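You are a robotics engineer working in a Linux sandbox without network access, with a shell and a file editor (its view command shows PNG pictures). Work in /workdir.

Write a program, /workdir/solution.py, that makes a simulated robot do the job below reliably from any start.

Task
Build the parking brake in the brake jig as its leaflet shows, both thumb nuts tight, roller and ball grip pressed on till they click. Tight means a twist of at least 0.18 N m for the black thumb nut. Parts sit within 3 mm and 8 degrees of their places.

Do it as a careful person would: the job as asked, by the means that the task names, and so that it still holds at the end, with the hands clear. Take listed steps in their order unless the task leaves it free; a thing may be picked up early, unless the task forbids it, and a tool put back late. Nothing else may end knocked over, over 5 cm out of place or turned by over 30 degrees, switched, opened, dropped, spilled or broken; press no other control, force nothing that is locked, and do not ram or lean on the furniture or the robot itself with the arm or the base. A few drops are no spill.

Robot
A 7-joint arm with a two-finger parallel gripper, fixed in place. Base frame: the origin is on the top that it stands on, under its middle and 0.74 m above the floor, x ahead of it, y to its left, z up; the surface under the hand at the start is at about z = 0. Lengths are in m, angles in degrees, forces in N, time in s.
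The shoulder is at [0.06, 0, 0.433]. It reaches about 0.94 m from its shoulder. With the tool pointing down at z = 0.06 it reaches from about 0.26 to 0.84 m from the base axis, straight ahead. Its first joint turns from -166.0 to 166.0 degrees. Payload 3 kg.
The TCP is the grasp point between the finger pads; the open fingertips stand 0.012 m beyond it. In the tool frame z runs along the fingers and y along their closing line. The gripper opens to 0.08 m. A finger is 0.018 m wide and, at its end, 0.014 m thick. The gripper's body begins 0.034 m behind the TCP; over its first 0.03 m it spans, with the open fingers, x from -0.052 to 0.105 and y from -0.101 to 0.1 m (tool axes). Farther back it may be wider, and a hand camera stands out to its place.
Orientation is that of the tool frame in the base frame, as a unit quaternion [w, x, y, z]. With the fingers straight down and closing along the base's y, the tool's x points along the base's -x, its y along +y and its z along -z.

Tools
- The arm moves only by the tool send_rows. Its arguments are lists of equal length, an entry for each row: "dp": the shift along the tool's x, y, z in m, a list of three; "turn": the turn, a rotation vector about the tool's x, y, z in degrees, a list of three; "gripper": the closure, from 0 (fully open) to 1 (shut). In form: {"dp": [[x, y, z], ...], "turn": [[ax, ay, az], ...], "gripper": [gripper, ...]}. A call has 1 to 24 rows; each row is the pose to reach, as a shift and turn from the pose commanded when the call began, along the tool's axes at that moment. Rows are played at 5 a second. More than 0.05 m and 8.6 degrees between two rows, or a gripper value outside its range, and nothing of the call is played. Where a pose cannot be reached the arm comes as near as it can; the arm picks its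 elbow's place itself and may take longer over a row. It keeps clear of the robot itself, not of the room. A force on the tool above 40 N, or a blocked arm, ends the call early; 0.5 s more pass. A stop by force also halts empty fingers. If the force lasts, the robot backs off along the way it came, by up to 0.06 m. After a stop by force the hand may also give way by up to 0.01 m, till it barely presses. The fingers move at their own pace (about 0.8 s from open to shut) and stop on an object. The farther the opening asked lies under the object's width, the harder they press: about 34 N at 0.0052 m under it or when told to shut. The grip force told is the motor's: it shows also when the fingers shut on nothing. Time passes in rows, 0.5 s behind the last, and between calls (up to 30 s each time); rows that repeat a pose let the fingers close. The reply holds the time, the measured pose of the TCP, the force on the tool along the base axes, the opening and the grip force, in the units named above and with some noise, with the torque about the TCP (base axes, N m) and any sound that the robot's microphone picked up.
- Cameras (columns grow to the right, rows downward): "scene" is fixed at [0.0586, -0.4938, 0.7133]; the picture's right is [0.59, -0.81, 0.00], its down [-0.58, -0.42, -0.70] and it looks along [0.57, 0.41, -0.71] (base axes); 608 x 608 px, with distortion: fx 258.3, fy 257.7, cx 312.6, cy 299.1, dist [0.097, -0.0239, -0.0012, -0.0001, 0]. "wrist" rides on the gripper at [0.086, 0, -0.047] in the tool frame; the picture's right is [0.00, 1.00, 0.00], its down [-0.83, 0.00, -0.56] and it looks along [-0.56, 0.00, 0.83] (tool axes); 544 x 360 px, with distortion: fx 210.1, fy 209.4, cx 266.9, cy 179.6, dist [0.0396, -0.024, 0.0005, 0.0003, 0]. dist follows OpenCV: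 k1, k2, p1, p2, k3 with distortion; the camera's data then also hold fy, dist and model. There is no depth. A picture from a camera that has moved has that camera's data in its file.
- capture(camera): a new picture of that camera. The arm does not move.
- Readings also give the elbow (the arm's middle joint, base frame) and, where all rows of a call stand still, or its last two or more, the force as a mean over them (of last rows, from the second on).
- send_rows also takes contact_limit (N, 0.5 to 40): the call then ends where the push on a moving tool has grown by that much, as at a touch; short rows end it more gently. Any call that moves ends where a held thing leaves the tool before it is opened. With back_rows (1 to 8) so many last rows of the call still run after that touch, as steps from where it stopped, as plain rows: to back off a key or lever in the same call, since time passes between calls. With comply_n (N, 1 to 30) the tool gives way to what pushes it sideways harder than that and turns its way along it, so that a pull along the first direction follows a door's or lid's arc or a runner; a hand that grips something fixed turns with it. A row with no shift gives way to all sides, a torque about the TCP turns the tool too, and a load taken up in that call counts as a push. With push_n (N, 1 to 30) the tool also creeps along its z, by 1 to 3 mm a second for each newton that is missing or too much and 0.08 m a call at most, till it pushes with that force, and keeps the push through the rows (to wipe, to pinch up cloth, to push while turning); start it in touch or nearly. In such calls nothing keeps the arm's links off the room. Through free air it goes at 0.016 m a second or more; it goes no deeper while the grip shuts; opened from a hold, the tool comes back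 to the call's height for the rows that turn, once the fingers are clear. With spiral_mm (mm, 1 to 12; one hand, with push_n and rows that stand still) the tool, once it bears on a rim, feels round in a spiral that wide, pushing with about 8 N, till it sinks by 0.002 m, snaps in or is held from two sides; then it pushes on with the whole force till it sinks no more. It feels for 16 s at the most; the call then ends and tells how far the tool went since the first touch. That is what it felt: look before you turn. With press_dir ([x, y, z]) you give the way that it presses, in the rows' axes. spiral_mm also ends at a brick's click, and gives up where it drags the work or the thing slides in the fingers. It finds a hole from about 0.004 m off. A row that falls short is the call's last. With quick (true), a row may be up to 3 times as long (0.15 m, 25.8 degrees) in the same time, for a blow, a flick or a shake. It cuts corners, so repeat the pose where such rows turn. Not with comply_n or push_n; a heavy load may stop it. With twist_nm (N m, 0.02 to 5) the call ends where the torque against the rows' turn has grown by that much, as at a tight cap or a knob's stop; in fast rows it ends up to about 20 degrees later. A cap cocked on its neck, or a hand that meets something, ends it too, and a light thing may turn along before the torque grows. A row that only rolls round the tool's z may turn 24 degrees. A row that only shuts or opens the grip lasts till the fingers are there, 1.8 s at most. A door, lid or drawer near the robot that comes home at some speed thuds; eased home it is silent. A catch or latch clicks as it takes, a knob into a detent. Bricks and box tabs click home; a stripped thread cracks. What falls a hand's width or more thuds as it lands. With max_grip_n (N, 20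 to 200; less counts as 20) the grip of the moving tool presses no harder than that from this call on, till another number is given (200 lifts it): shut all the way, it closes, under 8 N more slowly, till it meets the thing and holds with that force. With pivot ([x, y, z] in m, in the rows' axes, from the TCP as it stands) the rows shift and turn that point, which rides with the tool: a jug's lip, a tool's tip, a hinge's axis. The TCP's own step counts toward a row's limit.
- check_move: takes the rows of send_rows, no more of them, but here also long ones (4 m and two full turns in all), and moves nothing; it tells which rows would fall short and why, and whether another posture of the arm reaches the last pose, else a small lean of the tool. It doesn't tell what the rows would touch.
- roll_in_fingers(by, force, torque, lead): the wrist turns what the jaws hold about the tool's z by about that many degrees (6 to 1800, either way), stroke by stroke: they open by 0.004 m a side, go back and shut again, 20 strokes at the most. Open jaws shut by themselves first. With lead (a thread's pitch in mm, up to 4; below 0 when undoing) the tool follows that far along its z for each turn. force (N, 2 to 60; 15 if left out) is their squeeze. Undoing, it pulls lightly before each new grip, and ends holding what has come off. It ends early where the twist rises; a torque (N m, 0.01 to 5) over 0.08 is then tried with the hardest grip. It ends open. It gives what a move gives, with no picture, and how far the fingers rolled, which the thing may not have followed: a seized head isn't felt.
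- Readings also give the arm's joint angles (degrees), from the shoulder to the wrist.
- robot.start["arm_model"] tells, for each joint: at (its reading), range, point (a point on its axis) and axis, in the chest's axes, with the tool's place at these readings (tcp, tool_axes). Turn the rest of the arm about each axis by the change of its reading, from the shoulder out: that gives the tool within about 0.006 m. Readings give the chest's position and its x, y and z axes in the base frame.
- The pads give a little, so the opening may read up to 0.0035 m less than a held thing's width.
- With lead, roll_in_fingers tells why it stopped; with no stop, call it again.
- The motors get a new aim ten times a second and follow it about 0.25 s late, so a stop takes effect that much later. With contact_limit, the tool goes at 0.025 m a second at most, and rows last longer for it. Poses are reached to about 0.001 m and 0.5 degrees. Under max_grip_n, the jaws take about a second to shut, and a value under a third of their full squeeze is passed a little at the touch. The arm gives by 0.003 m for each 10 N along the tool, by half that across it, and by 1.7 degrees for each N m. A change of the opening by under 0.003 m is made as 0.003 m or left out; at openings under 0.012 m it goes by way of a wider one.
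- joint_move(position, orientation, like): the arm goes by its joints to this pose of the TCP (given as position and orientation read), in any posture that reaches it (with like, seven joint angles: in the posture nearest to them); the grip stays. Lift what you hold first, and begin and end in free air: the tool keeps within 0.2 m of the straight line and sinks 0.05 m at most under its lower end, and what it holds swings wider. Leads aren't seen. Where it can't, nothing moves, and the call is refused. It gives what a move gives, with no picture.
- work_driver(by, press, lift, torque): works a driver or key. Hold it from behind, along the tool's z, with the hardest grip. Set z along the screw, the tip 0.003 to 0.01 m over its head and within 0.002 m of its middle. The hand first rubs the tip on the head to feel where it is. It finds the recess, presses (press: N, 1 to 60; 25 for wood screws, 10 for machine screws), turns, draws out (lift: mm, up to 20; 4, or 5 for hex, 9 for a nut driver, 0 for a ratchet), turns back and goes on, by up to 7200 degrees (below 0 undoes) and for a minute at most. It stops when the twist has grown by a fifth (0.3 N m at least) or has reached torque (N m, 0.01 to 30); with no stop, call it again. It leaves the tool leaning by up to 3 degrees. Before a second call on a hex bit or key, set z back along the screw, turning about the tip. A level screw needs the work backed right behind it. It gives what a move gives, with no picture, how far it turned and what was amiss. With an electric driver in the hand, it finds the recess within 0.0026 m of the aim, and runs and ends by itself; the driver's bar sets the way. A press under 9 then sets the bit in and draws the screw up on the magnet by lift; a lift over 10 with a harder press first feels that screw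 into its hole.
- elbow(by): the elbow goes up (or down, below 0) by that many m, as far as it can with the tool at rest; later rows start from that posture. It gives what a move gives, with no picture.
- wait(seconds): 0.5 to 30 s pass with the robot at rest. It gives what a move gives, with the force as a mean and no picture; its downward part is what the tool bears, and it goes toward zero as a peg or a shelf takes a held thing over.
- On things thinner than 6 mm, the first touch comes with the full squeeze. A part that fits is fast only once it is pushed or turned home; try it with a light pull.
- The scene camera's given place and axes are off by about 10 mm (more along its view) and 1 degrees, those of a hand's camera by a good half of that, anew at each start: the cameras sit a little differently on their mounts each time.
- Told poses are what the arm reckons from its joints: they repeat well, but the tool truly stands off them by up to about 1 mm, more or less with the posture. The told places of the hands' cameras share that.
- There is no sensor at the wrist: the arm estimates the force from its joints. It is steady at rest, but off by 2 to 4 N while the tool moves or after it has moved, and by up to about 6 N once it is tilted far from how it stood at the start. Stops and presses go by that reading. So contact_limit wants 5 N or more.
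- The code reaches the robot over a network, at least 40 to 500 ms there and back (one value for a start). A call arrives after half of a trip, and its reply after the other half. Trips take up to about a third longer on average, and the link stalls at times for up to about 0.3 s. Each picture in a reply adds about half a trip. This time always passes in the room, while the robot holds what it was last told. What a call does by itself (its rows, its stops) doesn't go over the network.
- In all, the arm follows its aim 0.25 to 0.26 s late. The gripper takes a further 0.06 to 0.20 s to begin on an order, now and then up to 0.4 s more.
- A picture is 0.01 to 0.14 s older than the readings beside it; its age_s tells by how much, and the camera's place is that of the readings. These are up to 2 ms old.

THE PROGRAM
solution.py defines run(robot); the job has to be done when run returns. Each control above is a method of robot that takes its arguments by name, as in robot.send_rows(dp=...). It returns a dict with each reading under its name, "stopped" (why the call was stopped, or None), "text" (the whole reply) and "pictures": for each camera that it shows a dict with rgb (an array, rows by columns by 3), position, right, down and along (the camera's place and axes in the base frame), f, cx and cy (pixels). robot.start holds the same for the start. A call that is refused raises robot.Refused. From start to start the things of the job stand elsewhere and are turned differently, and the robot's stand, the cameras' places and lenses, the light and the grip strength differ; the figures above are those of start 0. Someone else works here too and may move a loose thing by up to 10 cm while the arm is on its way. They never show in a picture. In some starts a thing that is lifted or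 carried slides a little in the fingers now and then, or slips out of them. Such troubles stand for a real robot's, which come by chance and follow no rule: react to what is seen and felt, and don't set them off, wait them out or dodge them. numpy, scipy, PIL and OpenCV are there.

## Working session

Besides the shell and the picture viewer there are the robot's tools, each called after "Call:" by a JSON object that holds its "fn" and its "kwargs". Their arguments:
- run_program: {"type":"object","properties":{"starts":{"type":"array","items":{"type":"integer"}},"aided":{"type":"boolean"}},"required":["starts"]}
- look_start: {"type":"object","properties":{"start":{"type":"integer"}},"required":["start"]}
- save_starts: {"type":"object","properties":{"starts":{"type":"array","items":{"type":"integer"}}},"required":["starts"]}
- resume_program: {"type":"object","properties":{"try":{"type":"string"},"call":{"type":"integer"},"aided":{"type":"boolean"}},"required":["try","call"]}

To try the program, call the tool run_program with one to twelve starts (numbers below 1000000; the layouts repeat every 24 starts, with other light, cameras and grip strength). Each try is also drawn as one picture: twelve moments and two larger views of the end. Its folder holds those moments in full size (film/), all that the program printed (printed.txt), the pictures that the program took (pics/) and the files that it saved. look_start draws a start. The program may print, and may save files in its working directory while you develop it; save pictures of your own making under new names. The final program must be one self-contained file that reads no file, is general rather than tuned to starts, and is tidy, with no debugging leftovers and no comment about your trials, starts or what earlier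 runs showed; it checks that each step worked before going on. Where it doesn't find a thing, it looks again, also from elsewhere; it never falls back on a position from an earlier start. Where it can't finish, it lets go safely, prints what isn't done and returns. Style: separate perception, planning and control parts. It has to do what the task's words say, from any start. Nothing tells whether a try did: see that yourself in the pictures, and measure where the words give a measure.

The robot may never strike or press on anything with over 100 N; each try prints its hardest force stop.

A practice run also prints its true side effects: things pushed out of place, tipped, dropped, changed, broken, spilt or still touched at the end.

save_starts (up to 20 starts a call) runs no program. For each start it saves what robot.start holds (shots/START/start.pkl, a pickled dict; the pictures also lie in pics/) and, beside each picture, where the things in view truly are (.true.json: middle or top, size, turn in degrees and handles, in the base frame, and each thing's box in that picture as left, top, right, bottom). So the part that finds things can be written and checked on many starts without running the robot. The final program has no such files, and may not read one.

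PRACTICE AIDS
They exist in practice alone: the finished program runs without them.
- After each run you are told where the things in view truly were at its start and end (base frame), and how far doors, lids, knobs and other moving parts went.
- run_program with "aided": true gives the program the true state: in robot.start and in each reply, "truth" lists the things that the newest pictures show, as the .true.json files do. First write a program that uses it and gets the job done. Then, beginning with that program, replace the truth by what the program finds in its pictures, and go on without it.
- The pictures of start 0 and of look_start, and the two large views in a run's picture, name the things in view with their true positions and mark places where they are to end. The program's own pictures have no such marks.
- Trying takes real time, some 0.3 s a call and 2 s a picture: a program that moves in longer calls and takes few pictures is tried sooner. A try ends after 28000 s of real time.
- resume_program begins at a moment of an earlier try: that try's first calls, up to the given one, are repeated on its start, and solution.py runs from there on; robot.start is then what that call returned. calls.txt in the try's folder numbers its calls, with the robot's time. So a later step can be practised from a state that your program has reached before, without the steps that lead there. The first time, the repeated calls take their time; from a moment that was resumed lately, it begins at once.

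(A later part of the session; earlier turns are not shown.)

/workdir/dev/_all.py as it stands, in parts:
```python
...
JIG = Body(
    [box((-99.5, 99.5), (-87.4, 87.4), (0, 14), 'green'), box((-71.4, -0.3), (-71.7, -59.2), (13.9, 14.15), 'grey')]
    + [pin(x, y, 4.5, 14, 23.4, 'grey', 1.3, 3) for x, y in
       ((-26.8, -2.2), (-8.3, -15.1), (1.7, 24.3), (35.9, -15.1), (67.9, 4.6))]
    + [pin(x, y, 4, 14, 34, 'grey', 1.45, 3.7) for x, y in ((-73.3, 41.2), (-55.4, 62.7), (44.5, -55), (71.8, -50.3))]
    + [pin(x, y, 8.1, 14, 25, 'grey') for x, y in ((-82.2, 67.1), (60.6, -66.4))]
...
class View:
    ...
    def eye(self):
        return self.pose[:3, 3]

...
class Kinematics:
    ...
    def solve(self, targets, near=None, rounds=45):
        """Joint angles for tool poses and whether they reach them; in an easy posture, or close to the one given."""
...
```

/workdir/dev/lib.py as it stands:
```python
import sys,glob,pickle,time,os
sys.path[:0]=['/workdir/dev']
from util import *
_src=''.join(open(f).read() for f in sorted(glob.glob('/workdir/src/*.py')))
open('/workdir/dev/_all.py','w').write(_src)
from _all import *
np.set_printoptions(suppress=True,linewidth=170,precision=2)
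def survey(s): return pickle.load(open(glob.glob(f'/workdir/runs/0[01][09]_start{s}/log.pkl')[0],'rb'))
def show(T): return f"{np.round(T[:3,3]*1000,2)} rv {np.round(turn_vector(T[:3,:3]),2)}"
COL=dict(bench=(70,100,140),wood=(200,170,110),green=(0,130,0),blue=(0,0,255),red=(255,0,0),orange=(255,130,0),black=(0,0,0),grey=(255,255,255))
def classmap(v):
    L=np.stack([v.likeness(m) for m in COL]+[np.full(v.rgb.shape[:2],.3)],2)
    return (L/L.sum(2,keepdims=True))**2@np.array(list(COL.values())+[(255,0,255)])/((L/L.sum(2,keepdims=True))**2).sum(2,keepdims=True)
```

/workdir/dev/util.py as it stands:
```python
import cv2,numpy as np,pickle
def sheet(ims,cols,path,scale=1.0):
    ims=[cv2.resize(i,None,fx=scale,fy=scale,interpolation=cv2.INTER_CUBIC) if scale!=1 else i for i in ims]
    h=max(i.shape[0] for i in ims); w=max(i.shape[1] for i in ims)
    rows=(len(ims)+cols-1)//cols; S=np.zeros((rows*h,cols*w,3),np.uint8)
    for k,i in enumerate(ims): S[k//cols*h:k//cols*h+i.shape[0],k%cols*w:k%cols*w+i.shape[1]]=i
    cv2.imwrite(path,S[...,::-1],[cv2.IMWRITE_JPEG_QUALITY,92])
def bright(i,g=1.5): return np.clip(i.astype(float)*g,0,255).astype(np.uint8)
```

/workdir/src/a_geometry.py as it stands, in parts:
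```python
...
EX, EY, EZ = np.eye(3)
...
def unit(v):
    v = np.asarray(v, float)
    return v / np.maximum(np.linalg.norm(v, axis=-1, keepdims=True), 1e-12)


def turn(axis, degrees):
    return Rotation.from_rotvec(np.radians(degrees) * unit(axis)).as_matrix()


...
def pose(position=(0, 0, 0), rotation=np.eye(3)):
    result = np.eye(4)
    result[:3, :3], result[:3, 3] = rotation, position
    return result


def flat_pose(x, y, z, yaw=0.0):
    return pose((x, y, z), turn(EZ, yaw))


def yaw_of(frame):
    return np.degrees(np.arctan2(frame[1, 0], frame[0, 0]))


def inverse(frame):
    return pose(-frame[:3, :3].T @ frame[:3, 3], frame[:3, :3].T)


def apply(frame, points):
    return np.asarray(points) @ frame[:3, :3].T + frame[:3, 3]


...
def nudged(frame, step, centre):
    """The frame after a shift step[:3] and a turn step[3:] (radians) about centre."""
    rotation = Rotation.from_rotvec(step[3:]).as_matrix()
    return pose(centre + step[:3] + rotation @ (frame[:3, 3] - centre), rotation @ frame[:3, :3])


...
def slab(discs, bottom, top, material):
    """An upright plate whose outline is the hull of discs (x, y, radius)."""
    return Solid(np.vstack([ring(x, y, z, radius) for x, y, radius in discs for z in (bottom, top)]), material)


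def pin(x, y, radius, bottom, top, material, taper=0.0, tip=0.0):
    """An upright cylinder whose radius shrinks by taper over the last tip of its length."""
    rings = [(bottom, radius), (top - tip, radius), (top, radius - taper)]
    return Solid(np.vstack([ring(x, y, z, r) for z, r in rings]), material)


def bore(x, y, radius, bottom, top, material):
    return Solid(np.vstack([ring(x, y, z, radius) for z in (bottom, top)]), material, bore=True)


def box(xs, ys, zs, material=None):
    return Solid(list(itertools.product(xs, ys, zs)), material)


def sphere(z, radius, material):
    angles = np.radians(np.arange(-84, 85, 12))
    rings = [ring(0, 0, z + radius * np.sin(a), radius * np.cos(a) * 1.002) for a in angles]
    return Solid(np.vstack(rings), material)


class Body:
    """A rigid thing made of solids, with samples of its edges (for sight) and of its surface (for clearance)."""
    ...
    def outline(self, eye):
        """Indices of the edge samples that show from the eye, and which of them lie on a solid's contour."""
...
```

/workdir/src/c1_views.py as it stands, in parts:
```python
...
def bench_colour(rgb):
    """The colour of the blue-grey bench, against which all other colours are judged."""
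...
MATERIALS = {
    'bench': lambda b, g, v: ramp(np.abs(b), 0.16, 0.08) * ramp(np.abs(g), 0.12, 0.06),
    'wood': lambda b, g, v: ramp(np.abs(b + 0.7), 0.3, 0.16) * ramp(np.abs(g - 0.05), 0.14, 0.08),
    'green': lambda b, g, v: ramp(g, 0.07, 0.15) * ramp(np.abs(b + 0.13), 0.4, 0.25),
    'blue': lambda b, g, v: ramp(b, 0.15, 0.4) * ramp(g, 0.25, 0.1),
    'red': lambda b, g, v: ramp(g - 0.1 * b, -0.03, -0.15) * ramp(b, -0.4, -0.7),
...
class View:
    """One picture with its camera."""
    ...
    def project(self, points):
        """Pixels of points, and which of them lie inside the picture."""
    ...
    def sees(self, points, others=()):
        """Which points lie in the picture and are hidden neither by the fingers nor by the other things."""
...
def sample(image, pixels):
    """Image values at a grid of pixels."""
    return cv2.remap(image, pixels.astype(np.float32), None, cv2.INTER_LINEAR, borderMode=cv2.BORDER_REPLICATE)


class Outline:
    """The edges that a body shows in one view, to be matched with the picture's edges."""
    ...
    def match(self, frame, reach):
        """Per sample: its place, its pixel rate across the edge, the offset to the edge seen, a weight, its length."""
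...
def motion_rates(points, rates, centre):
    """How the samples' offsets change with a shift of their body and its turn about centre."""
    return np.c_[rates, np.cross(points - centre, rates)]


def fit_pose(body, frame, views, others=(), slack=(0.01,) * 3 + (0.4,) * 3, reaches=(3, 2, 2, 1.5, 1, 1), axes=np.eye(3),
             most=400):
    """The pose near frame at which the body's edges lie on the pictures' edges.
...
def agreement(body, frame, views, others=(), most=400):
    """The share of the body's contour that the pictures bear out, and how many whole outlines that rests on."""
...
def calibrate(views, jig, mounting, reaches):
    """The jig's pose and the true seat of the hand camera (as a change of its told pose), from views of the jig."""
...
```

```bash
cd /workdir/dev && cat > s5.py <<'E'
from lib import *
import json
cal=pickle.load(open('cal.pkl','rb'))
def ortho(vs,J,z,xs,ys):
    G=np.stack(np.meshgrid(xs,ys[::-1]),-1); P=apply(J,np.dstack([G,np.full(G.shape[:2],z)])); S=[]
    for v in vs:
        px,ok=v.project(P); ok&=~((px[...,1]>245)&(abs(px[...,0]-267)>75))
        im=sample(v.image,px)/v.bench*110; im[~ok]=np.nan; S.append(im)
    import warnings; warnings.simplefilter('ignore')
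    return np.nan_to_num(np.nanmedian(S,0)).clip(0,255).astype(np.uint8)
if __name__=='__main__':
    ims=[]
    for s in (24,29,30,39,26,32):
        X,J,b=cal[s]; _,L=survey(s); vs=[View(l['pic'],b,X) for l in L]
        xs=np.arange(-.75,.75,.002); ys=np.arange(-.4,.55,.002); im=ortho(vs,J,0,xs,ys)
        for x in np.arange(-.7,.75,.1): k=int((x+.75)/.002); im[:,k]=im[:,k]//2+60; cv2.putText(im,f'{x:.1f}',(k-10,10),0,.35,(255,255,0))
        for y in np.arange(-.3,.55,.1): k=int((.55-y)/.002); im[k]=im[k]//2+60; cv2.putText(im,f'{y:.1f}',(0,k),0,.35,(255,255,0))
        ims.append(im)
    sheet(ims,2,'v/a.jpg')
    R={}
    for s in range(24):
        J=cal[s+24][1]; seen={}
        for f in glob.glob(f'../shots/{s}/pics/*.true.json'):
            for t in json.load(open(f))['things']: seen[(t['name'],tuple(t['centre']))]=t
        for l in survey(s+24)[1]:
            for t in l['truth'] or []: seen[(t['name'],tuple(t['centre']))]=t
        for t in seen.values(): R.setdefault(t['name'],[]).append(np.r_[apply(inverse(J),t['centre'])*1000,(t['yaw']-yaw_of(J)+180)%360-180,t['tilt'],t['size']])
    for n,a in R.items():
        a=np.array(a); print(f'{n:28s}',len(a),a[:,:5].min(0).round(),a[:,:5].max(0).round(),a[0,5:]*1000)
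E
OMP_NUM_THREADS=1 python3 s5.py
```

```text
studded brake mount          25 [-404. -281.   23. -145.    0.] [ 25. 163.  34. 180.  16.] [83. 64. 50.]
flanged bronze bush          49 [-390. -192.    5. -176.    0.] [ 87. 175.  21. 168.  45.] [19. 19. 14.]
white nylon collar           49 [ 122. -196.   24.  -32.    0.] [238.  -7.  25.  35.   1.] [17. 17. 11.]
long blue brake lever        25 [-371. -135.   11. -176.    0.] [ 36. 222.  28. 174.  37.] [141.  24.  24.]
silver shoe arm              27 [-348. -185.    9. -178.    0.] [ 30. 201.  40. 166.  90.] [93. 24. 46.]
orange toggle link           25 [ 206. -184.   22.  -32.    0.] [322. -72.  23.  35.   0.] [62. 16.  7.]
grey brake cover             24 [ 227. -124.   21.  -32.    0.] [306.  -2.  22.  35.   0.] [82. 42.  6.]
black thumb nut              50 [-145. -134.    7. -168.    0.] [359. 197.  23. 174.  90.] [25. 25. 16.]
red ball grip                24 [   4.  -48.   15. -167.   82.] [387. 194.  31. 175. 123.] [32. 30. 37.]
fluted shoe roller           27 [-138. -162.   10. -165.   89.] [372. 202.  25. 172.  90.] [22. 22. 46.]
first brake kitting board    24 [-301. -118.   10.  -22.    0.] [-209.   80.   12.   17.    0.] [190. 230.  23.]
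second brake kitting board   25 [197. -92.  12. -32.   0.] [273.  16.  13.  35.   0.] [190. 230.  23.]
brake leaflet                26 [-114.  294.  133.   -7.    0.] [ 24. 390. 135.   6.   0.] [420. 193. 265.]
blue-sealed bearing          24 [483.  78.  22.  -0.   0.] [486.  86.  25.   1.   0.] [21. 21.  7.]
gold axle spacer             24 [483.   8.  22.  -0.   0.] [486.  16.  25.   1.   0.] [14. 14.  8.]
```

View /workdir/dev/v/a.jpg

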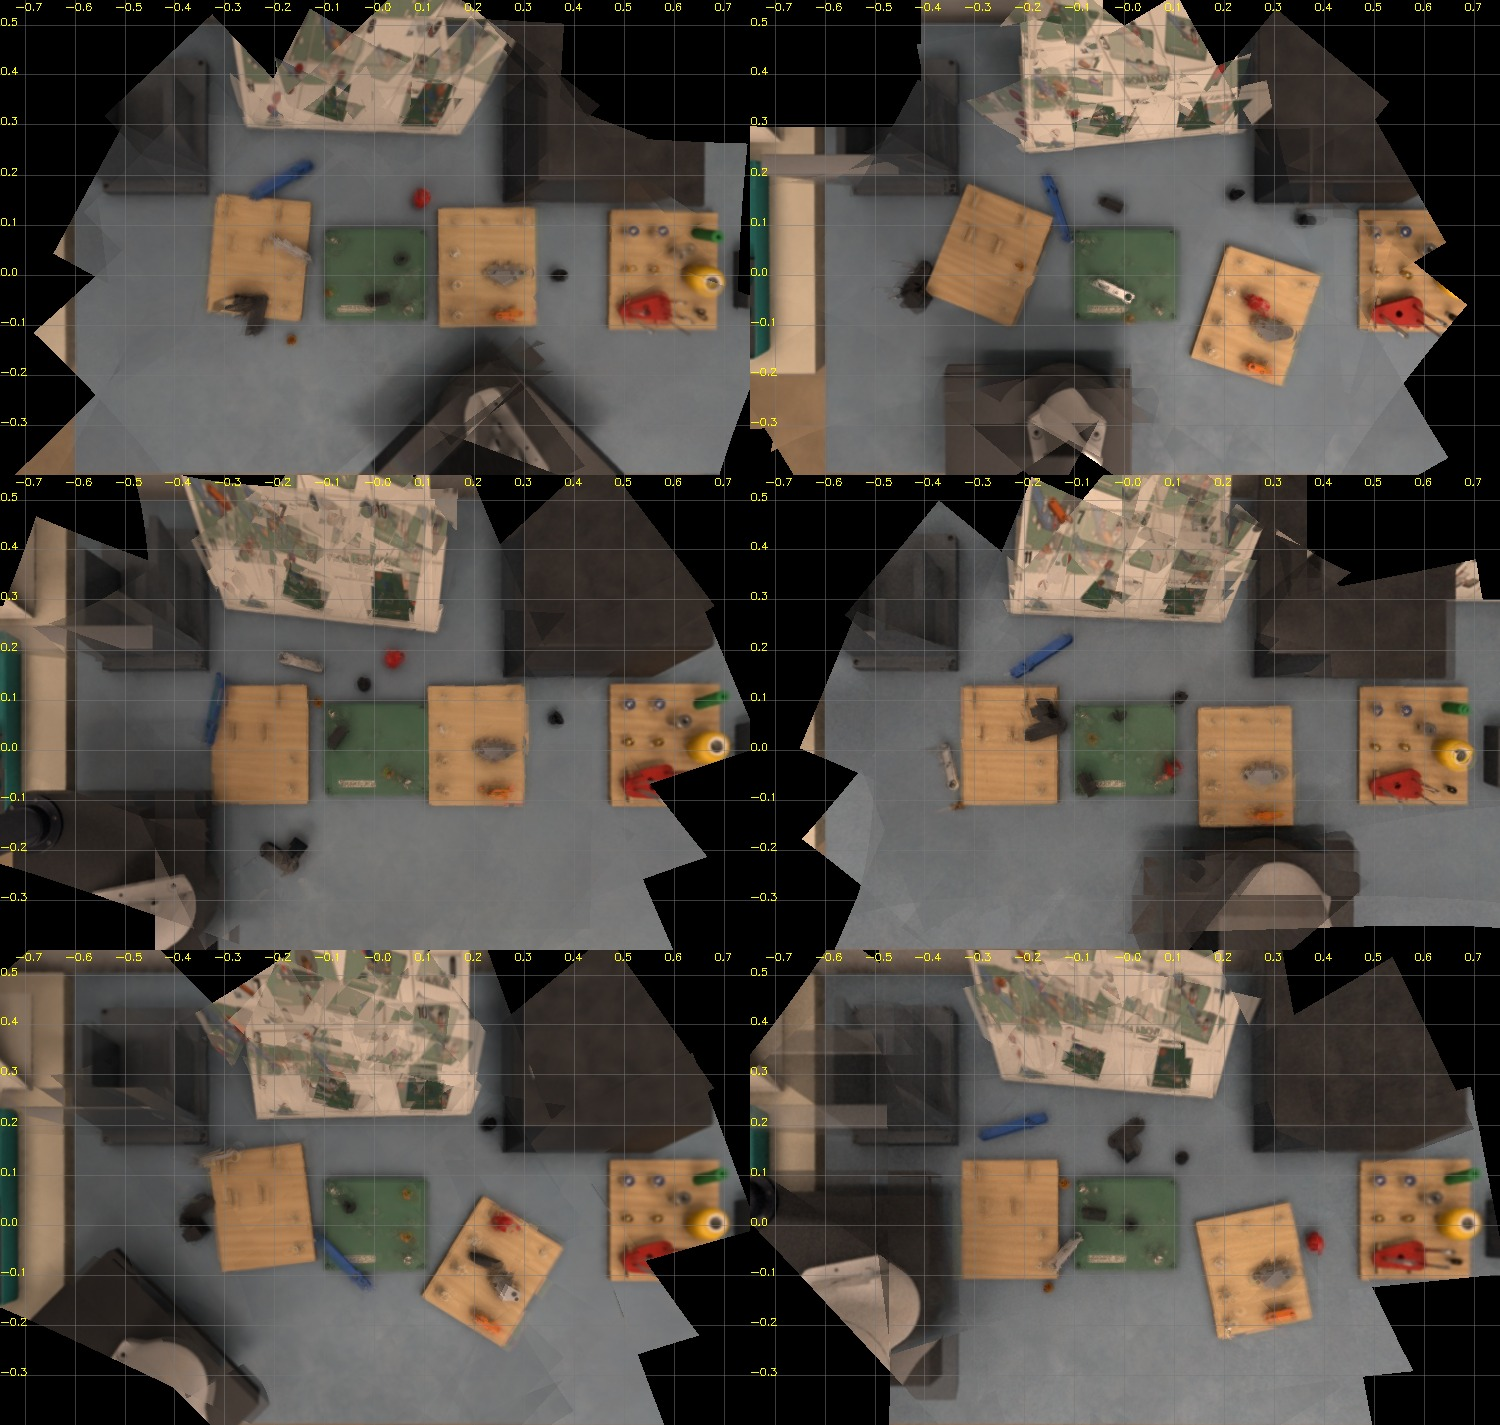

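```bash
cd /workdir/dev && cat >> lib.py <<'E'
def draw(v,items,scale=4,margin=8,gain=1.5,crop=None,size=None,others=()):
    U=[]
    for body,T in items:
        idx,_=body.outline(apply(inverse(T),v.eye)); P=apply(T,body.edge_points[idx]); U.append(v.project(P)[0][v.sees(P,others)])
    U=np.vstack(U)
    if crop: x0,y0,x1,y1=crop
    elif not len(U): x0,y0,x1,y1=0,0,*v.rgb.shape[1::-1]
    else: x0,y0=np.maximum(U.min(0)-margin,0).astype(int); x1,y1=np.minimum(U.max(0)+margin,v.rgb.shape[1::-1]).astype(int)
    if size: scale=size/max(x1-x0,y1-y0)
    im=cv2.resize(bright(v.rgb[y0:y1,x0:x1],gain),None,fx=scale,fy=scale,interpolation=cv2.INTER_CUBIC); w=2 if scale>2.5 else 1
    for u in U:
        x,y=np.round((u-[x0,y0]+.5)*scale-.5-(w-1)/2).astype(int); im[max(y,0):max(y+w,0),max(x,0):max(x+w,0)]=(255,255,0)
    return im
def ray(v,u):
    K=np.array([[v.focal[0],0,v.centre[0]],[0,v.focal[1],v.centre[1]],[0,0,1]])
    x=cv2.undistortPoints(np.array([[u]],float),K,v.distortion)[0,0]
    return v.eye,v.pose[:3,:3]@unit([x[0],x[1],1])
def tri(obs):
    A=np.zeros((3,3));b=np.zeros(3)
    for v,u in obs:
        o,d=ray(v,u); M=np.eye(3)-np.outer(d,d); A+=M; b+=M@o
    return np.linalg.solve(A,b)
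def onplane(v,u,J,axis,val):
    o,d=ray(v,u); o=apply(inverse(J),o); d=d@J[:3,:3]; return (o+d*(val/1000-o[axis])/d[axis])*1000
E
cat > s6.py <<'E'
from lib import *
cal=pickle.load(open('cal.pkl','rb'))
B=Body([box((260,660),(147,500),(0,80),'black'),box((-545,-335),(160,430),(0,10),'black'),box((-500,-400),(230,380),(10,200),'black'),box((-600,900),(520,530),(0,400),'grey')],edge_step=.004,surface_step=.1)
ims=[]
for s,k in ((30,7),(30,8),(30,9),(26,8),(29,8),(29,9)):
    X,J,b=cal[s]; _,L=survey(s); v=View(L[k]['pic'],b,X); ims.append(draw(v,[(B,J)],1.5,crop=(0,0,544,360),gain=1.8))
sheet(ims,2,'v/a.jpg')
ims=[]
for s in (6,5,7):
    st=pickle.load(open(f'../shots/{s}/start.pkl','rb')); X,J,b=cal[s+24]; v=View(st['pictures']['scene'],b); ims.append(draw(v,[(B,J),(JIG,J)],1,crop=(0,0,608,608),gain=1.5))
sheet(ims,3,'v/b.jpg')
E
OMP_NUM_THREADS=1 python3 s6.py
```

```text
(no output)
```

View /workdir/dev/v/a.jpg

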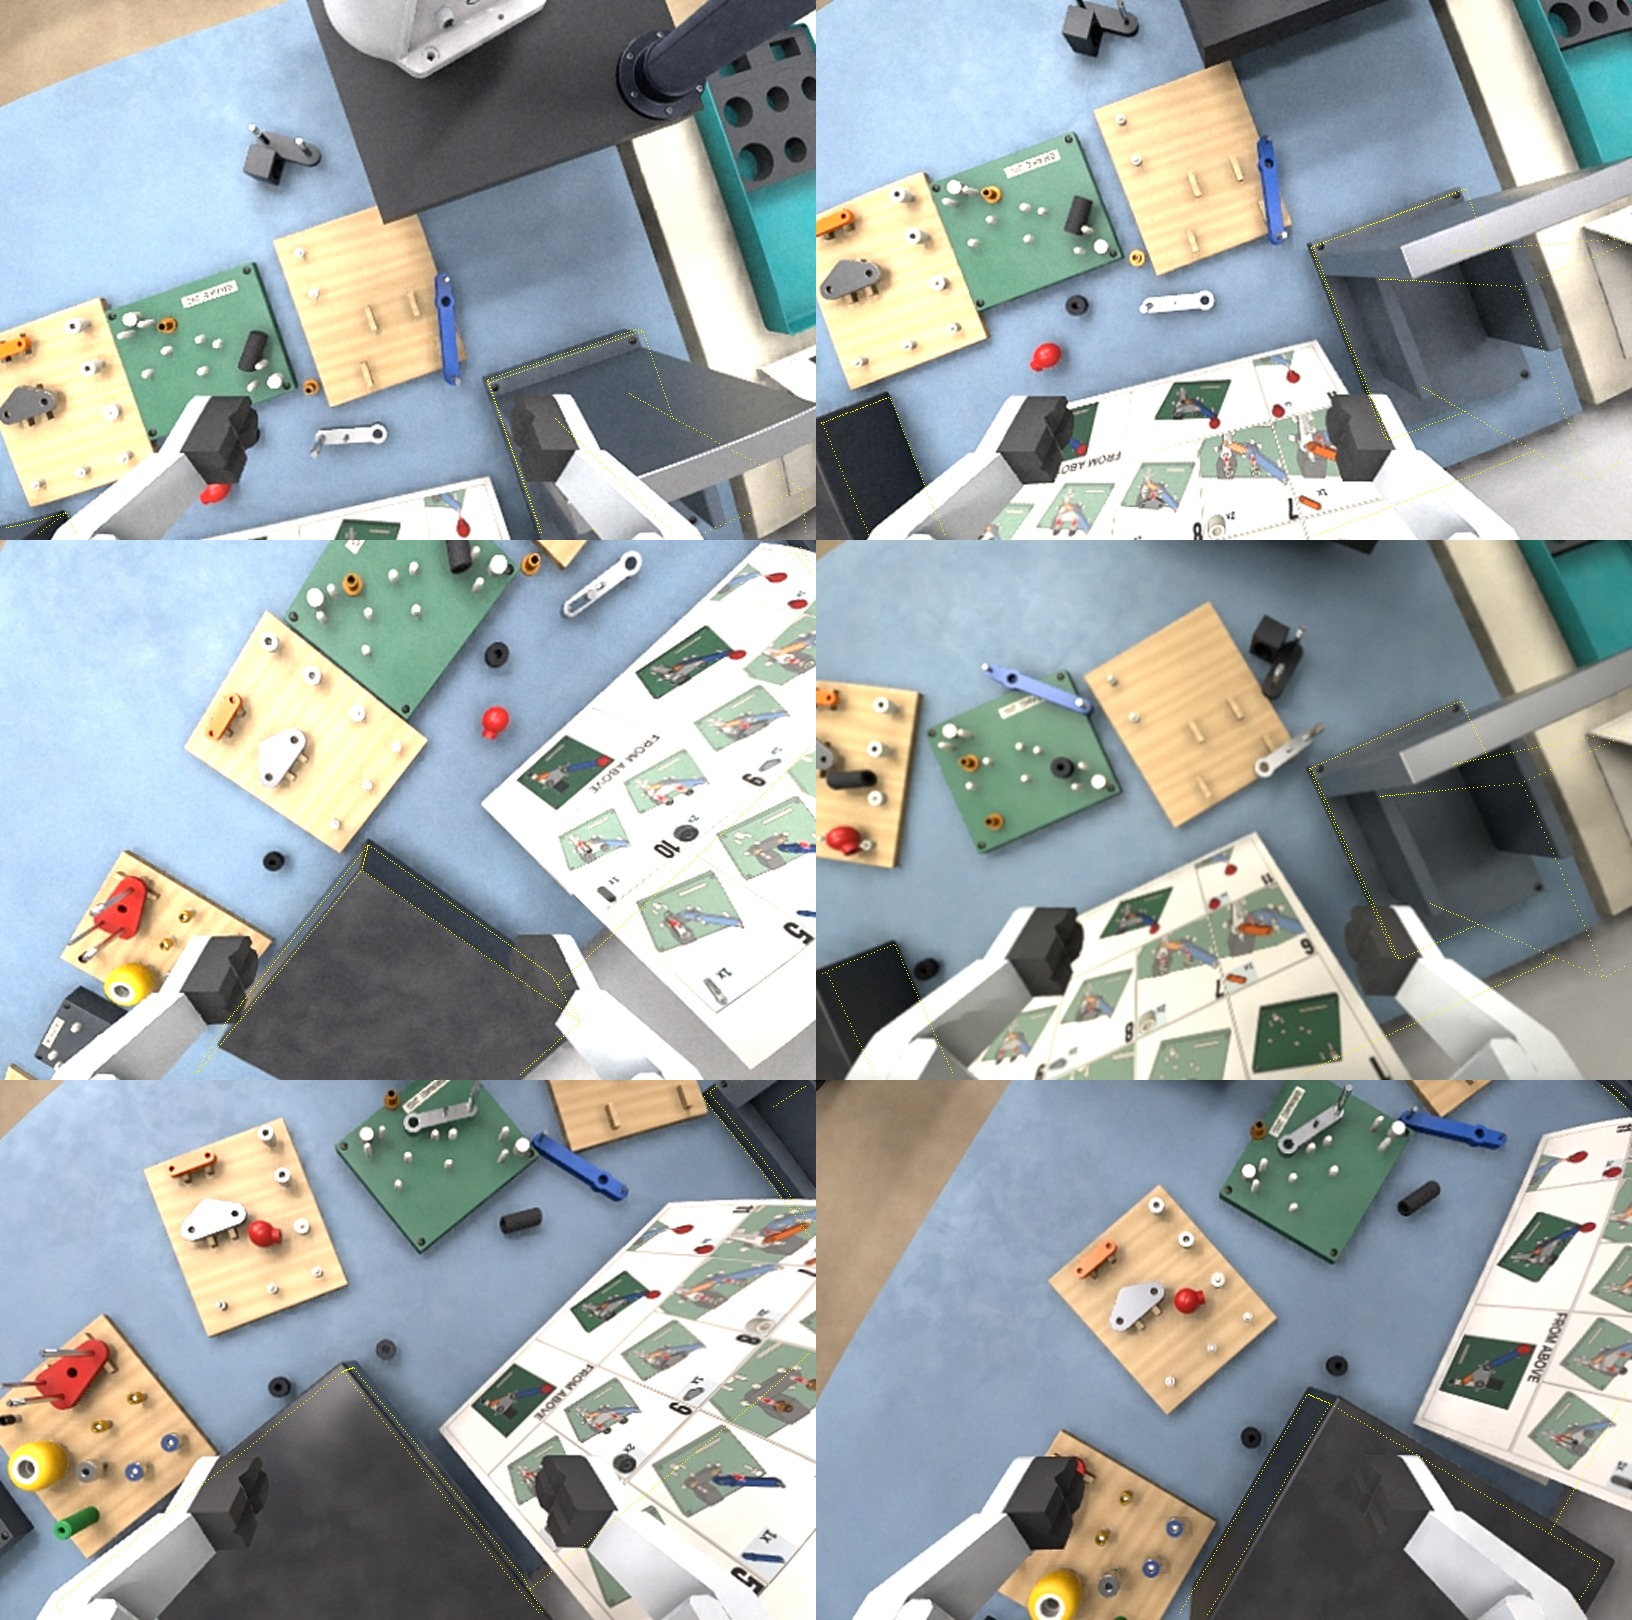

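View /workdir/dev/v/b.jpg

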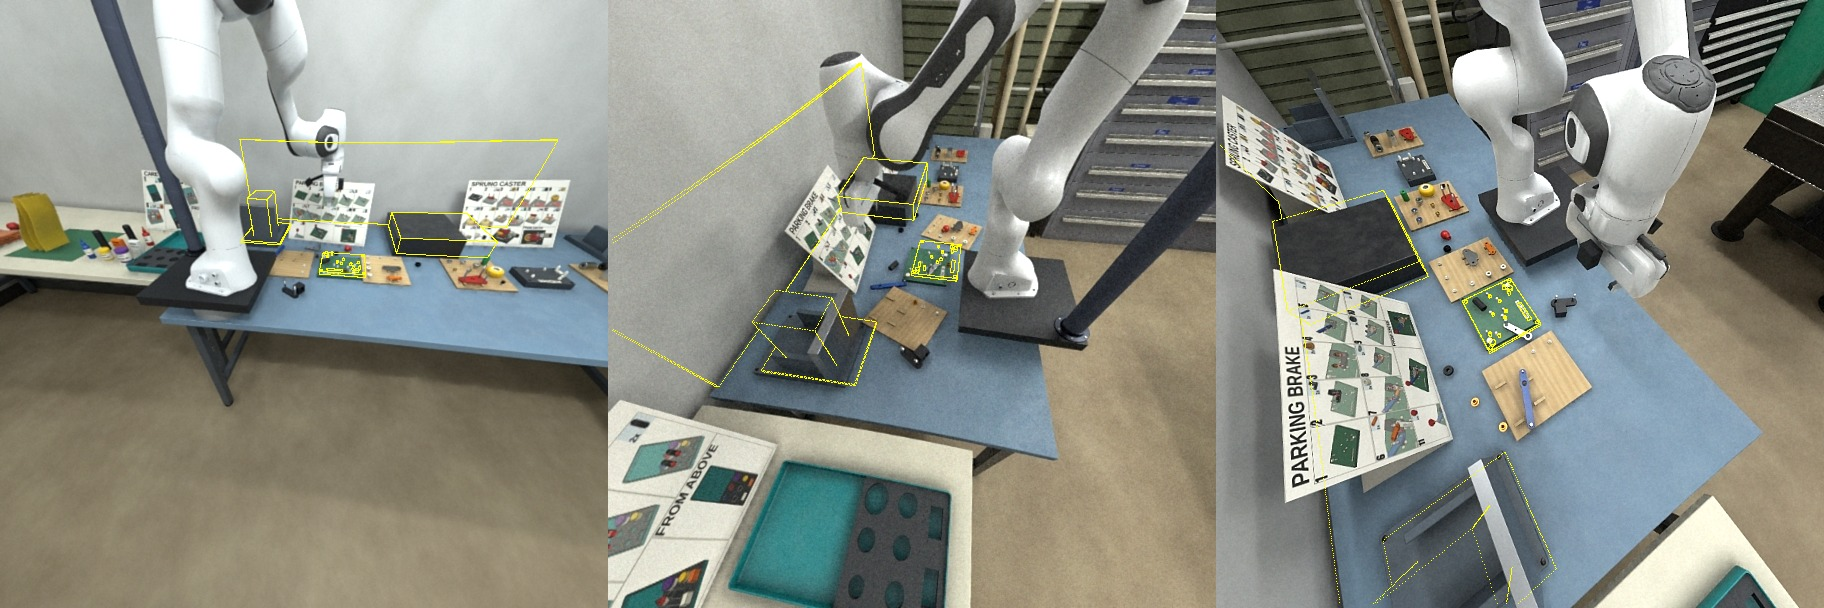

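```bash
cd /workdir/dev && cat > s7.py <<'E'
from lib import *
from s5 import ortho
cal=pickle.load(open('cal.pkl','rb'))
def V(s,k):
    X,J,b=cal[s]; v=View(survey(s)[1][k]['pic'],b,X); v.pose=inverse(J)@v.pose; return v
def T(*o): return tri([(V(s,k),np.array(u)/1.5) for s,k,u in o])*1000
print('stand',T((30,7,(637,477)),(30,8,(586,250)),(26,8,(584,217))),T((30,7,(645,505)),(30,8,(600,277)),(26,8,(601,242))))
print('box',T((29,8,(345,283)),(29,9,(522,317)),(30,9,(360,332))))
B=Body([box((-95,95),(-115,115),(0,10),'wood')],edge_step=.002)
S={0:[],1:[]}; out={}
for s in range(24,48):
    X,J,b=cal[s]; _,L=survey(s); vs=[View(l['pic'],b,X) for l in L]
    tr={t['name']:t for l in L for t in l['truth'] or []}
    for k,n in enumerate(('first','second')):
        t=tr[n+' brake kitting board']; P=fit_pose(B,flat_pose(*t['centre'][:2],0,t['yaw']),vs,slack=(.01,.01,1e-4,1e-4,1e-4,.1)); out[s,k]=P
        for v in vs:
            d=v.eye-P[:3,3]
            if v.sees(P[None,:3,3])[0]: S[k].append((v,P))
pickle.dump(out,open('boards.pkl','wb'))
ims=[]
for k in (0,1):
    for z in (.010,.018,.023):
        xs=np.arange(-.11,.11,.0005); ys=np.arange(-.125,.125,.0005); vs=[]
        for v,P in S[k][::2]:
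            import copy; w=copy.copy(v); w.pose=inverse(P)@v.pose; vs.append(w)
        im=ortho(vs,np.eye(4),z,xs,ys)
        for x in np.arange(-.1,.11,.02): c=int(round((x+.11)/.0005)); im[:,c]=im[:,c]*.8; cv2.putText(im,f'{x*1000:.0f}',(c-10,10),0,.35,(255,255,0))
        for y in np.arange(-.12,.125,.02): c=int(round((.125-y)/.0005)); im[c]=im[c]*.8; cv2.putText(im,f'{y*1000:.0f}',(0,c),0,.35,(255,255,0))
        ims.append(im)
sheet(ims,3,'v/a.jpg')
E
OMP_NUM_THREADS=1 python3 s7.py
```

```text
stand [-366.47  184.74  170.53] [-369.44  209.58  168.5 ]
box [251.01 143.51 102.18]
```

View /workdir/dev/v/a.jpg

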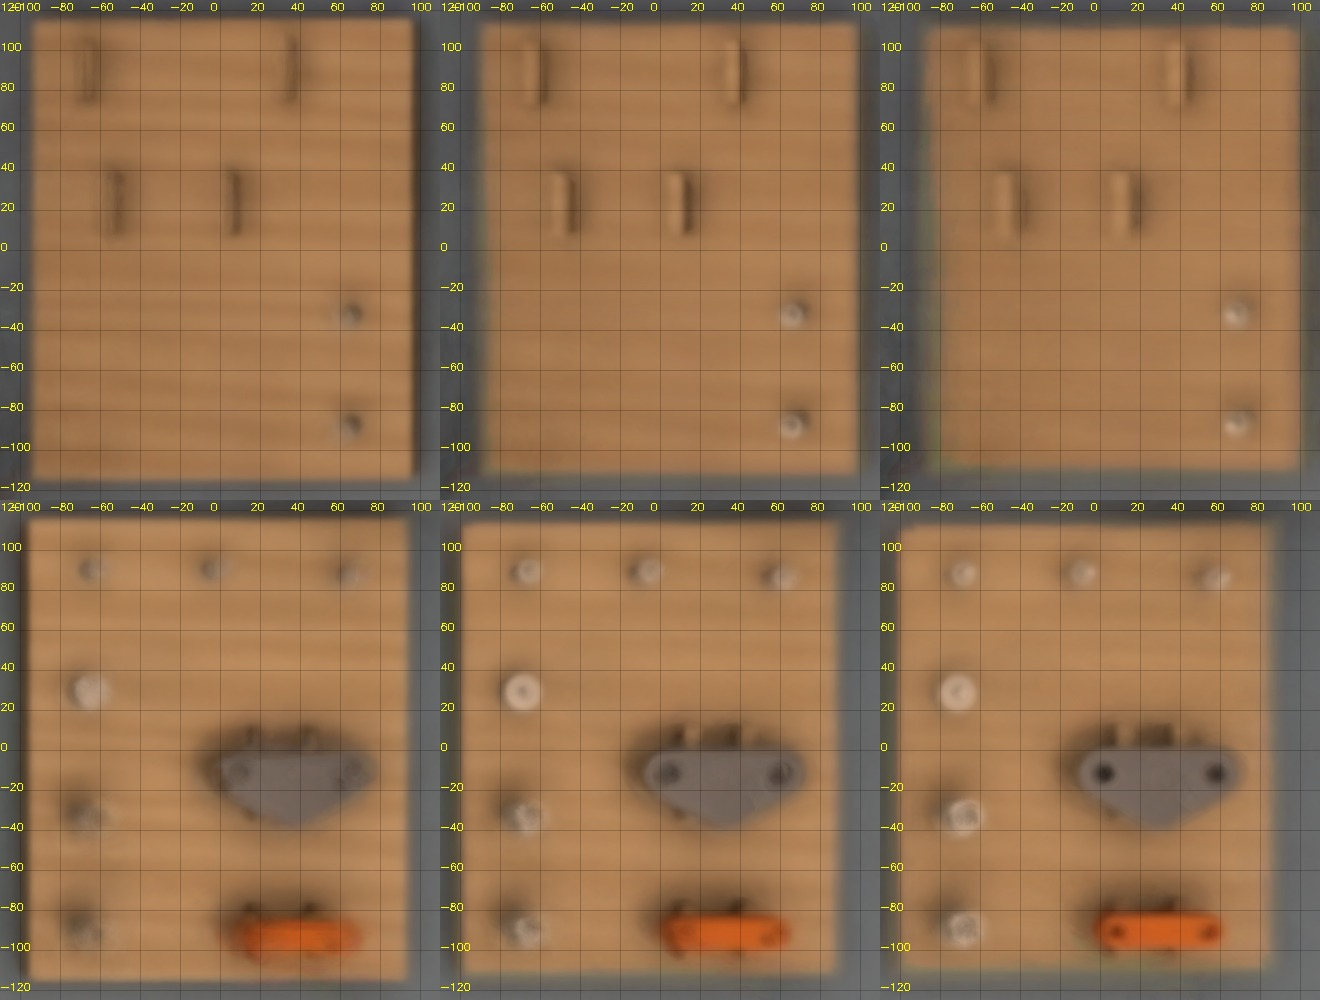

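```bash
cd /workdir
cd dev && cat >> lib.py <<'E'
def fit_dims(make,dims,groups,free,reaches=(2,1.5,1,1,1),dsig=1.5):
    """groups: [T,views,slack(,others)] one pose each"""
    d0=dict(dims); dims=dict(dims); nf=len(free); n=nf+6*len(groups); acc=np.zeros(n)
    L=np.diag(1/np.r_[[dsig]*nf,np.concatenate([g[2] for g in groups])]**2)
    for reach in reaches:
        so=make(dims); body=Body(so,surface_step=.05); D=[]
        for k in free:
            s2=make({**dims,k:dims[k]+0.02}); disp=np.zeros_like(body.edge_points)
            for j,(a,b) in enumerate(zip(so,s2)):
                sel=body.edge_solid==j
                if not sel.any() or (a.corners.shape==b.corners.shape and np.allclose(a.corners,b.corners,atol=1e-9)): continue
                N=body.edge_normals[sel]; P=body.edge_points[sel]; off=np.zeros((len(P),2))
                for f in (0,1):
                    pl=b.planes[(N[:,f]@b.planes[:,:3].T).argmax(1)]; off[:,f]=-((P*pl[:,:3]).sum(1)+pl[:,3])
                    pl=a.planes[(N[:,f]@a.planes[:,:3].T).argmax(1)]; off[:,f]+=((P*pl[:,:3]).sum(1)+pl[:,3])
                disp[sel]=np.einsum('nij,nj->ni',np.linalg.pinv(N),off)/0.02
            D.append(disp)
        D=np.stack(D,1); from scipy.spatial import cKDTree; tree=cKDTree(body.edge_points); H=L.copy(); b=-L@acc
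        for j,g in enumerate(groups):
            T=g[0]
            for v in g[1]:
                o=Outline(v,body,T,g[3] if len(g)>3 else (),2000)
                if not len(o.points): continue
                P,A,d,w,_=o.match(T,reach); J=np.zeros((len(P),n)); J[:,:nf]=np.einsum('nfi,ni->nf',D[tree.query(o.points)[1]],A@T[:3,:3])
                J[:,nf+6*j:nf+6*j+6]=motion_rates(P,A,T[:3,3]); H+=J.T@(J*w[:,None]); b+=J.T@(w*d)
        st=np.linalg.solve(H,b); acc+=st
        for k,x in zip(free,st): dims[k]+=x
        for j,g in enumerate(groups): g[0]=nudged(g[0],st[nf+6*j:nf+6*j+6],g[0][:3,3])
    print({k:round(float(dims[k]),2) for k in free})
    return dims,Body(make(dims),surface_step=.05)
E
cat > m6.py <<'E'
from lib import *
L=pickle.load(open('/workdir/runs/006_start6/log.pkl','rb'))
_,TJ,X,_=pickle.load(open('jig3.pkl','rb')); b=bench_colour(L[0]['pic']['rgb']); V=[View(l['pic'],b,X) for l in L]
TJ,X=calibrate(V[:11],TJ,X,(2,1.5,1,1,1)); V=[View(l['pic'],b,X) for l in L]; print(show(X),show(TJ))
def mount(d): return [slab([(0,0,d['r']),(d['L'],0,d['r'])],0,d['t'],'black'),box((d['x0'],d['x1']),(0,d['y1']),(0,d['t']),'black'),box((d['x0'],d['x1']),(d['y0'],d['y1']),(d['t'],d['bz']),'black')]+[s for x in (0,d['L']) for s in (pin(x,0,d['sr'],d['t'],d['sz'],'black'),pin(x,0,d['tr'],d['sz'],d['top'],'grey',d['tt'],2))]
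d=dict(r=14,L=56.5,t=7.5,x0=35,x1=65,y0=20,y1=50,bz=36,sr=3.9,sz=35,tr=4,top=50,tt=1)
vs=[V[i] for i in (11,12,13,14)]; B=Body(mount(d),surface_step=.05); best=None
for a in (0,90,180,270):
    R=turn(EZ,-35+a); T=fit_pose(B,pose(np.array((.242,.087,.025))-R@B.centre,R),vs,slack=(.01,.01,.0002,.001,.001,.3),reaches=(5,4,3,2,1.5)); sc=agreement(B,T,vs)
    print(a,sc)
    if best is None or sc[0]>best[0]: best=(sc[0],T)
g=[best[1],vs,(.01,.01,.0002,.001,.001,.3)]
d,B=fit_dims(mount,d,[g],list(d),(5,4,3,2,2,1.5,1,1),3); print(agreement(B,g[0],vs),np.ptp(B.corners,axis=0)*1000)
sheet([draw(v,[(B,g[0])],gain=2.2,size=560,margin=14) for v in vs],2,'v/a.jpg')
E
OMP_NUM_THREADS=1 python3 m6.py
```

```text
[ 7.67 -0.72  4.5 ] rv [-0.46 -0.08 -0.51] [420.78 285.55   0.18] rv [-0.05  0.22  0.13]
0 (np.float64(0.3707942408601133), np.float64(4.0))
90 (np.float64(0.03606963188330584), np.float64(4.0))
180 (np.float64(0.0461559408964794), np.float64(4.0))
270 (np.float64(0.056255684894767226), np.float64(4.0))
{'r': 14.36, 'L': 56.92, 't': 7.15, 'x0': 30.87, 'x1': 62.95, 'y0': 14.34, 'y1': 50.69, 'bz': 33.64, 'sr': 3.75, 'sz': 36.03, 'tr': 3.88, 'top': 50.16, 'tt': 0.77}
(np.float64(0.5265998762194045), np.float64(4.0)) [85.71 65.08 50.16]
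```

View /workdir/dev/v/a.jpg

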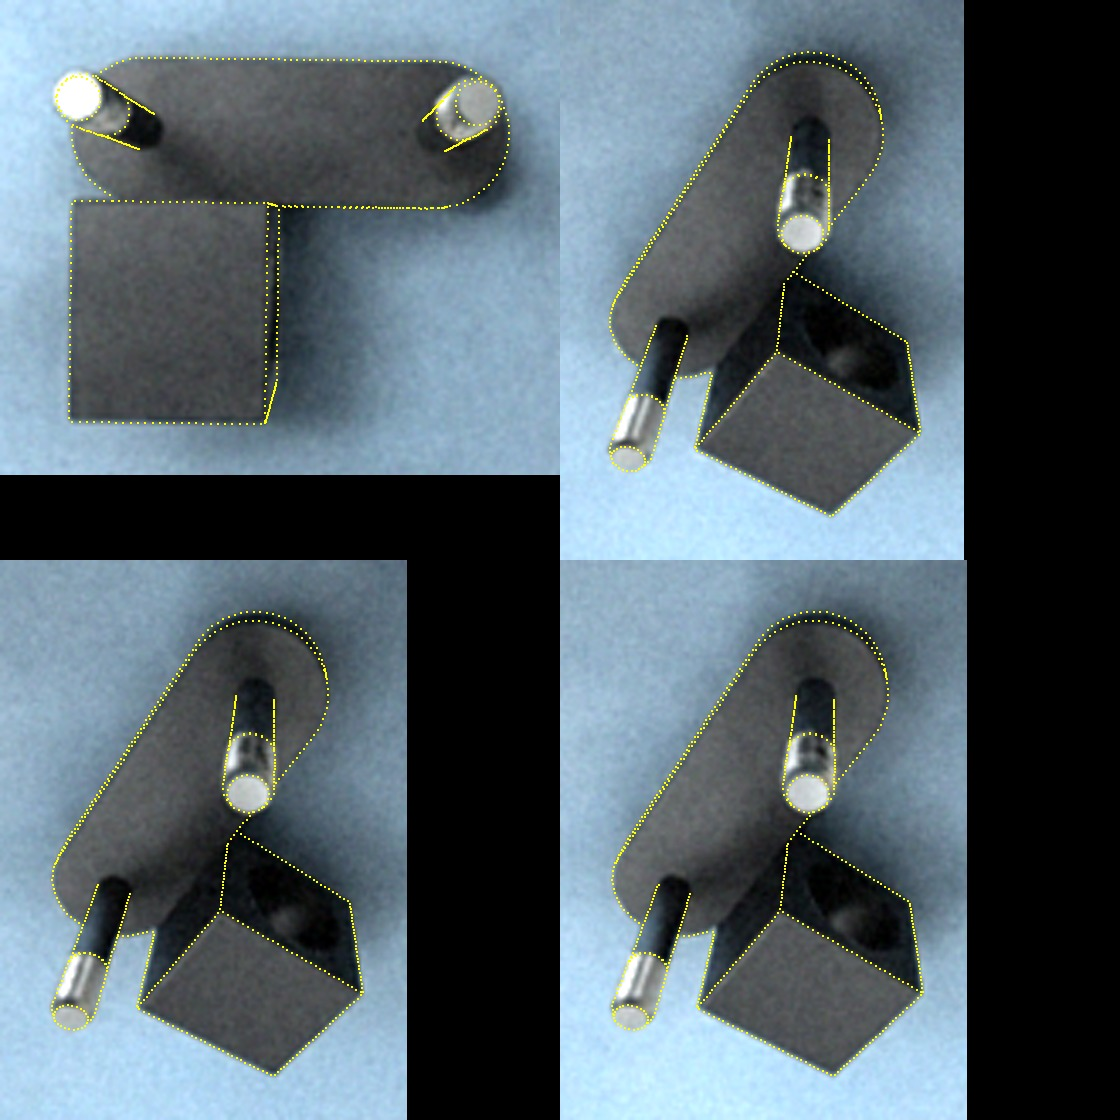

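```bash
cd /workdir/dev && cat > m7.py <<'E'
from lib import *
L=pickle.load(open('/workdir/runs/006_start6/log.pkl','rb'))
_,TJ,X,_=pickle.load(open('jig3.pkl','rb')); b=bench_colour(L[0]['pic']['rgb']); V=[View(l['pic'],b,X) for l in L]
TJ,X=calibrate(V[:11],TJ,X,(2,1.5,1,1,1)); V=[View(l['pic'],b,X) for l in L]
def shoe(d): return [pin(0,0,d['R'],0,d['t'],'grey'),slab([(0,0,d['r']),(d['L'],0,d['r'])],0,d['t'],'grey'),bore(0,0,d['b'],0,d['t'],'grey'),pin(d['px'],0,d['pr'],d['t'],d['pz'],'grey',.5,1),pin(d['L'],0,d['qr'],d['t'],d['qz'],'grey',.5,1)]
def lever(d): return [pin(0,0,d['R'],0,d['t'],'blue'),slab([(d['px'],0,d['r']),(d['L'],0,d['r'])],0,d['t'],'blue'),bore(0,0,d['b'],0,d['t'],'blue'),pin(d['px'],0,d['pr'],d['t'],d['pz'],'grey',.5,1),pin(d['L'],0,d['qr'],d['t'],d['qz'],'grey',.5,1)]
def bush(d): return [pin(0,0,d['R'],0,d['t'],'orange'),pin(0,0,d['r'],d['t'],d['h'],'orange'),bore(0,0,d['b'],0,d['h'],'orange')]
def nut(d): return [pin(0,0,d['R'],d['z'],d['h'],'black'),pin(0,0,d['r'],0,d['z'],'black'),bore(0,0,d['b'],0,d['h'],'black')]
def ball(d): return [sphere(d['z'],d['R'],'red'),pin(0,0,d['r'],0,12,'red')]
def roller(d): return [pin(0,0,d['R'],0,d['h'],'black')]
def collar(d): return [pin(0,0,d['R'],0,d['h'],'grey'),bore(0,0,d['b'],0,d['h'],'grey')]
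def link(d): return [slab([(0,0,d['r']),(d['L'],0,d['r'])],0,d['t'],'orange'),bore(0,0,d['b'],0,d['t'],'orange'),bore(d['L'],0,d['b'],0,d['t'],'orange')]
def cover(d): return [slab([(0,0,d['r']),(d['L'],0,d['r']),(d['L']/2,d['ay'],d['ar'])],0,d['t'],'grey'),bore(0,0,d['b'],0,d['t'],'grey'),bore(d['L'],0,d['b'],0,d['t'],'grey')]
def lie(yaw,tilt): return turn(EZ,yaw)@turn(EY,tilt)
J={
'shoe':(shoe,dict(R=12,r=9,L=73,t=10,b=6.5,px=40.5,pr=2.5,pz=20.5,qr=5,qz=46),(15,16,17,18),(.276,.453,.023),[turn(EZ,-16+a) for a in(0,180)],1),
'lever':(lever,dict(R=12,t=10,r=9,px=28.3,L=-96,b=6.5,pr=2.5,pz=20,qr=3.6,qz=24),(19,20,21,22),(.112,.36,.026),[turn(EZ,76+a)@turn(EY,b)@turn(EX,c) for a in(0,180) for b in(-10,0,10) for c in (-15,0,15)],0),
'bush':(bush,dict(R=10,t=3,r=6,h=14,b=4.2),(23,24,25,26,1,2,3),(.445,.241,.021),[np.eye(3)],1),
'nut':(nut,dict(R=13,z=6,h=16,b=4.5,r=8),(27,28,29,30,10),(.399,.409,.008),[np.eye(3)],1),
'ball':(ball,dict(R=15.5,z=22,r=8.5),(31,32,33,34),(.456,.457,.015),[lie(a,82) for a in range(0,360,30)],0),
'roller':(roller,dict(R=11,h=46),(35,36,37,38,1,6,10),(.351,.306,.025),[lie(a,90) for a in range(0,180,15)],0),
'collar':(collar,dict(R=9,h=11,b=4.2),(39,40,41,42),(.546,.26,.024),[np.eye(3)],1),
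'link':(link,dict(r=8,L=47,t=7,b=3.5),(43,44,45,46),(.646,.203,.0215),[np.eye(3)],1),
'cover':(cover,dict(r=13,L=57,t=6,b=4.5,ay=-21.8,ar=7.8),(47,48,49,50),(.646,.273,.021),[np.eye(3)],1)}
ims=[]
for n in sys.argv[1:]:
    mk,d,vi,c,Rs,flat=J[n]; vs=[V[i] for i in vi]; B=Body(mk(d),surface_step=.05); best=None
    pr=(.01,.01,.0002,.001,.001,.3) if flat else (.01,.01,.003,.2,.2,.3)
    for R in Rs:
        T=fit_pose(B,pose(np.array(c)-R@B.centre,R),vs,slack=pr,reaches=(4,3,2,1.5)); sc=agreement(B,T,vs)[0]
        if best is None or sc>best[0]: best=(sc,T)
    print(n,round(best[0],2),end=' '); g=[best[1],vs,pr]; d,B=fit_dims(mk,d,[g],list(d),(3,2,2,1.5,1,1),dsig=2.5); T=g[0]
    print('   centre',np.round(1000*apply(T,B.centre),1),'size',np.round(1000*np.ptp(B.corners,axis=0),1),round(yaw_of(T),1),round(agreement(B,T,vs)[0],2))
    ims+=[draw(v,[(B,T)],size=300,gain=1.8) for v in vs[:3]]
sheet(ims,6,'v/a.jpg')
E
OMP_NUM_THREADS=1 python3 m7.py shoe lever bush nut ball roller collar link cover
```

```text
shoe 0.49 {'R': 11.99, 'r': 8.95, 'L': 73.11, 't': 9.23, 'b': 6.71, 'px': 40.64, 'pr': 2.52, 'pz': 20.39, 'qr': 4.83, 'qz': 46.19}
   centre [276.  453.4  23.7] size [94.1 24.  46.2] -15.6 0.5
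lever 0.47 {'R': 11.93, 't': 9.8, 'r': 8.85, 'px': 28.32, 'L': -96.22, 'b': 6.56, 'pr': 2.16, 'pz': 21.53, 'qr': 3.32, 'qz': 24.57}
   centre [111.5 359.8  27.3] size [142.3  23.9  24.6] -104.0 0.48
bush 0.48 {'R': 10.05, 't': 3.46, 'r': 6.1, 'h': 13.17, 'b': 3.94}
   centre [445.1 241.3  21.1] size [20.2 20.2 13.2] 2.0 0.5
nut 0.5 {'R': 13.06, 'z': 15.06, 'h': 15.62, 'b': 4.76, 'r': 4.16}
   centre [399.  409.8   7.5] size [26.2 26.2 15.6] -1.9 0.57
ball 0.69 {'R': 15.75, 'z': 21.47, 'r': 8.81}
   centre [456.1 457.3  15.4] size [31.6 31.6 37.1] -167.0 0.74
roller 0.49 {'R': 11.15, 'h': 46.11}
   centre [351.1 306.4  25.1] size [22.4 22.4 46.1] -52.4 0.5
collar 0.73 {'R': 8.99, 'h': 10.82, 'b': 4.31}
   centre [546.  260.4  23.9] size [18.  18.  10.8] 0.6 0.74
link 0.64 {'r': 8.04, 'L': 47.29, 't': 6.6, 'b': 3.59}
   centre [646.2 204.   22.3] size [63.4 16.1  6.6] 0.5 0.65
cover 0.5 {'r': 12.82, 'L': 57.15, 't': 4.25, 'b': 4.56, 'ay': -20.74, 'ar': 8.23}
   centre [645.9 273.9  22.7] size [82.9 41.8  4.3] 0.4 0.54
```

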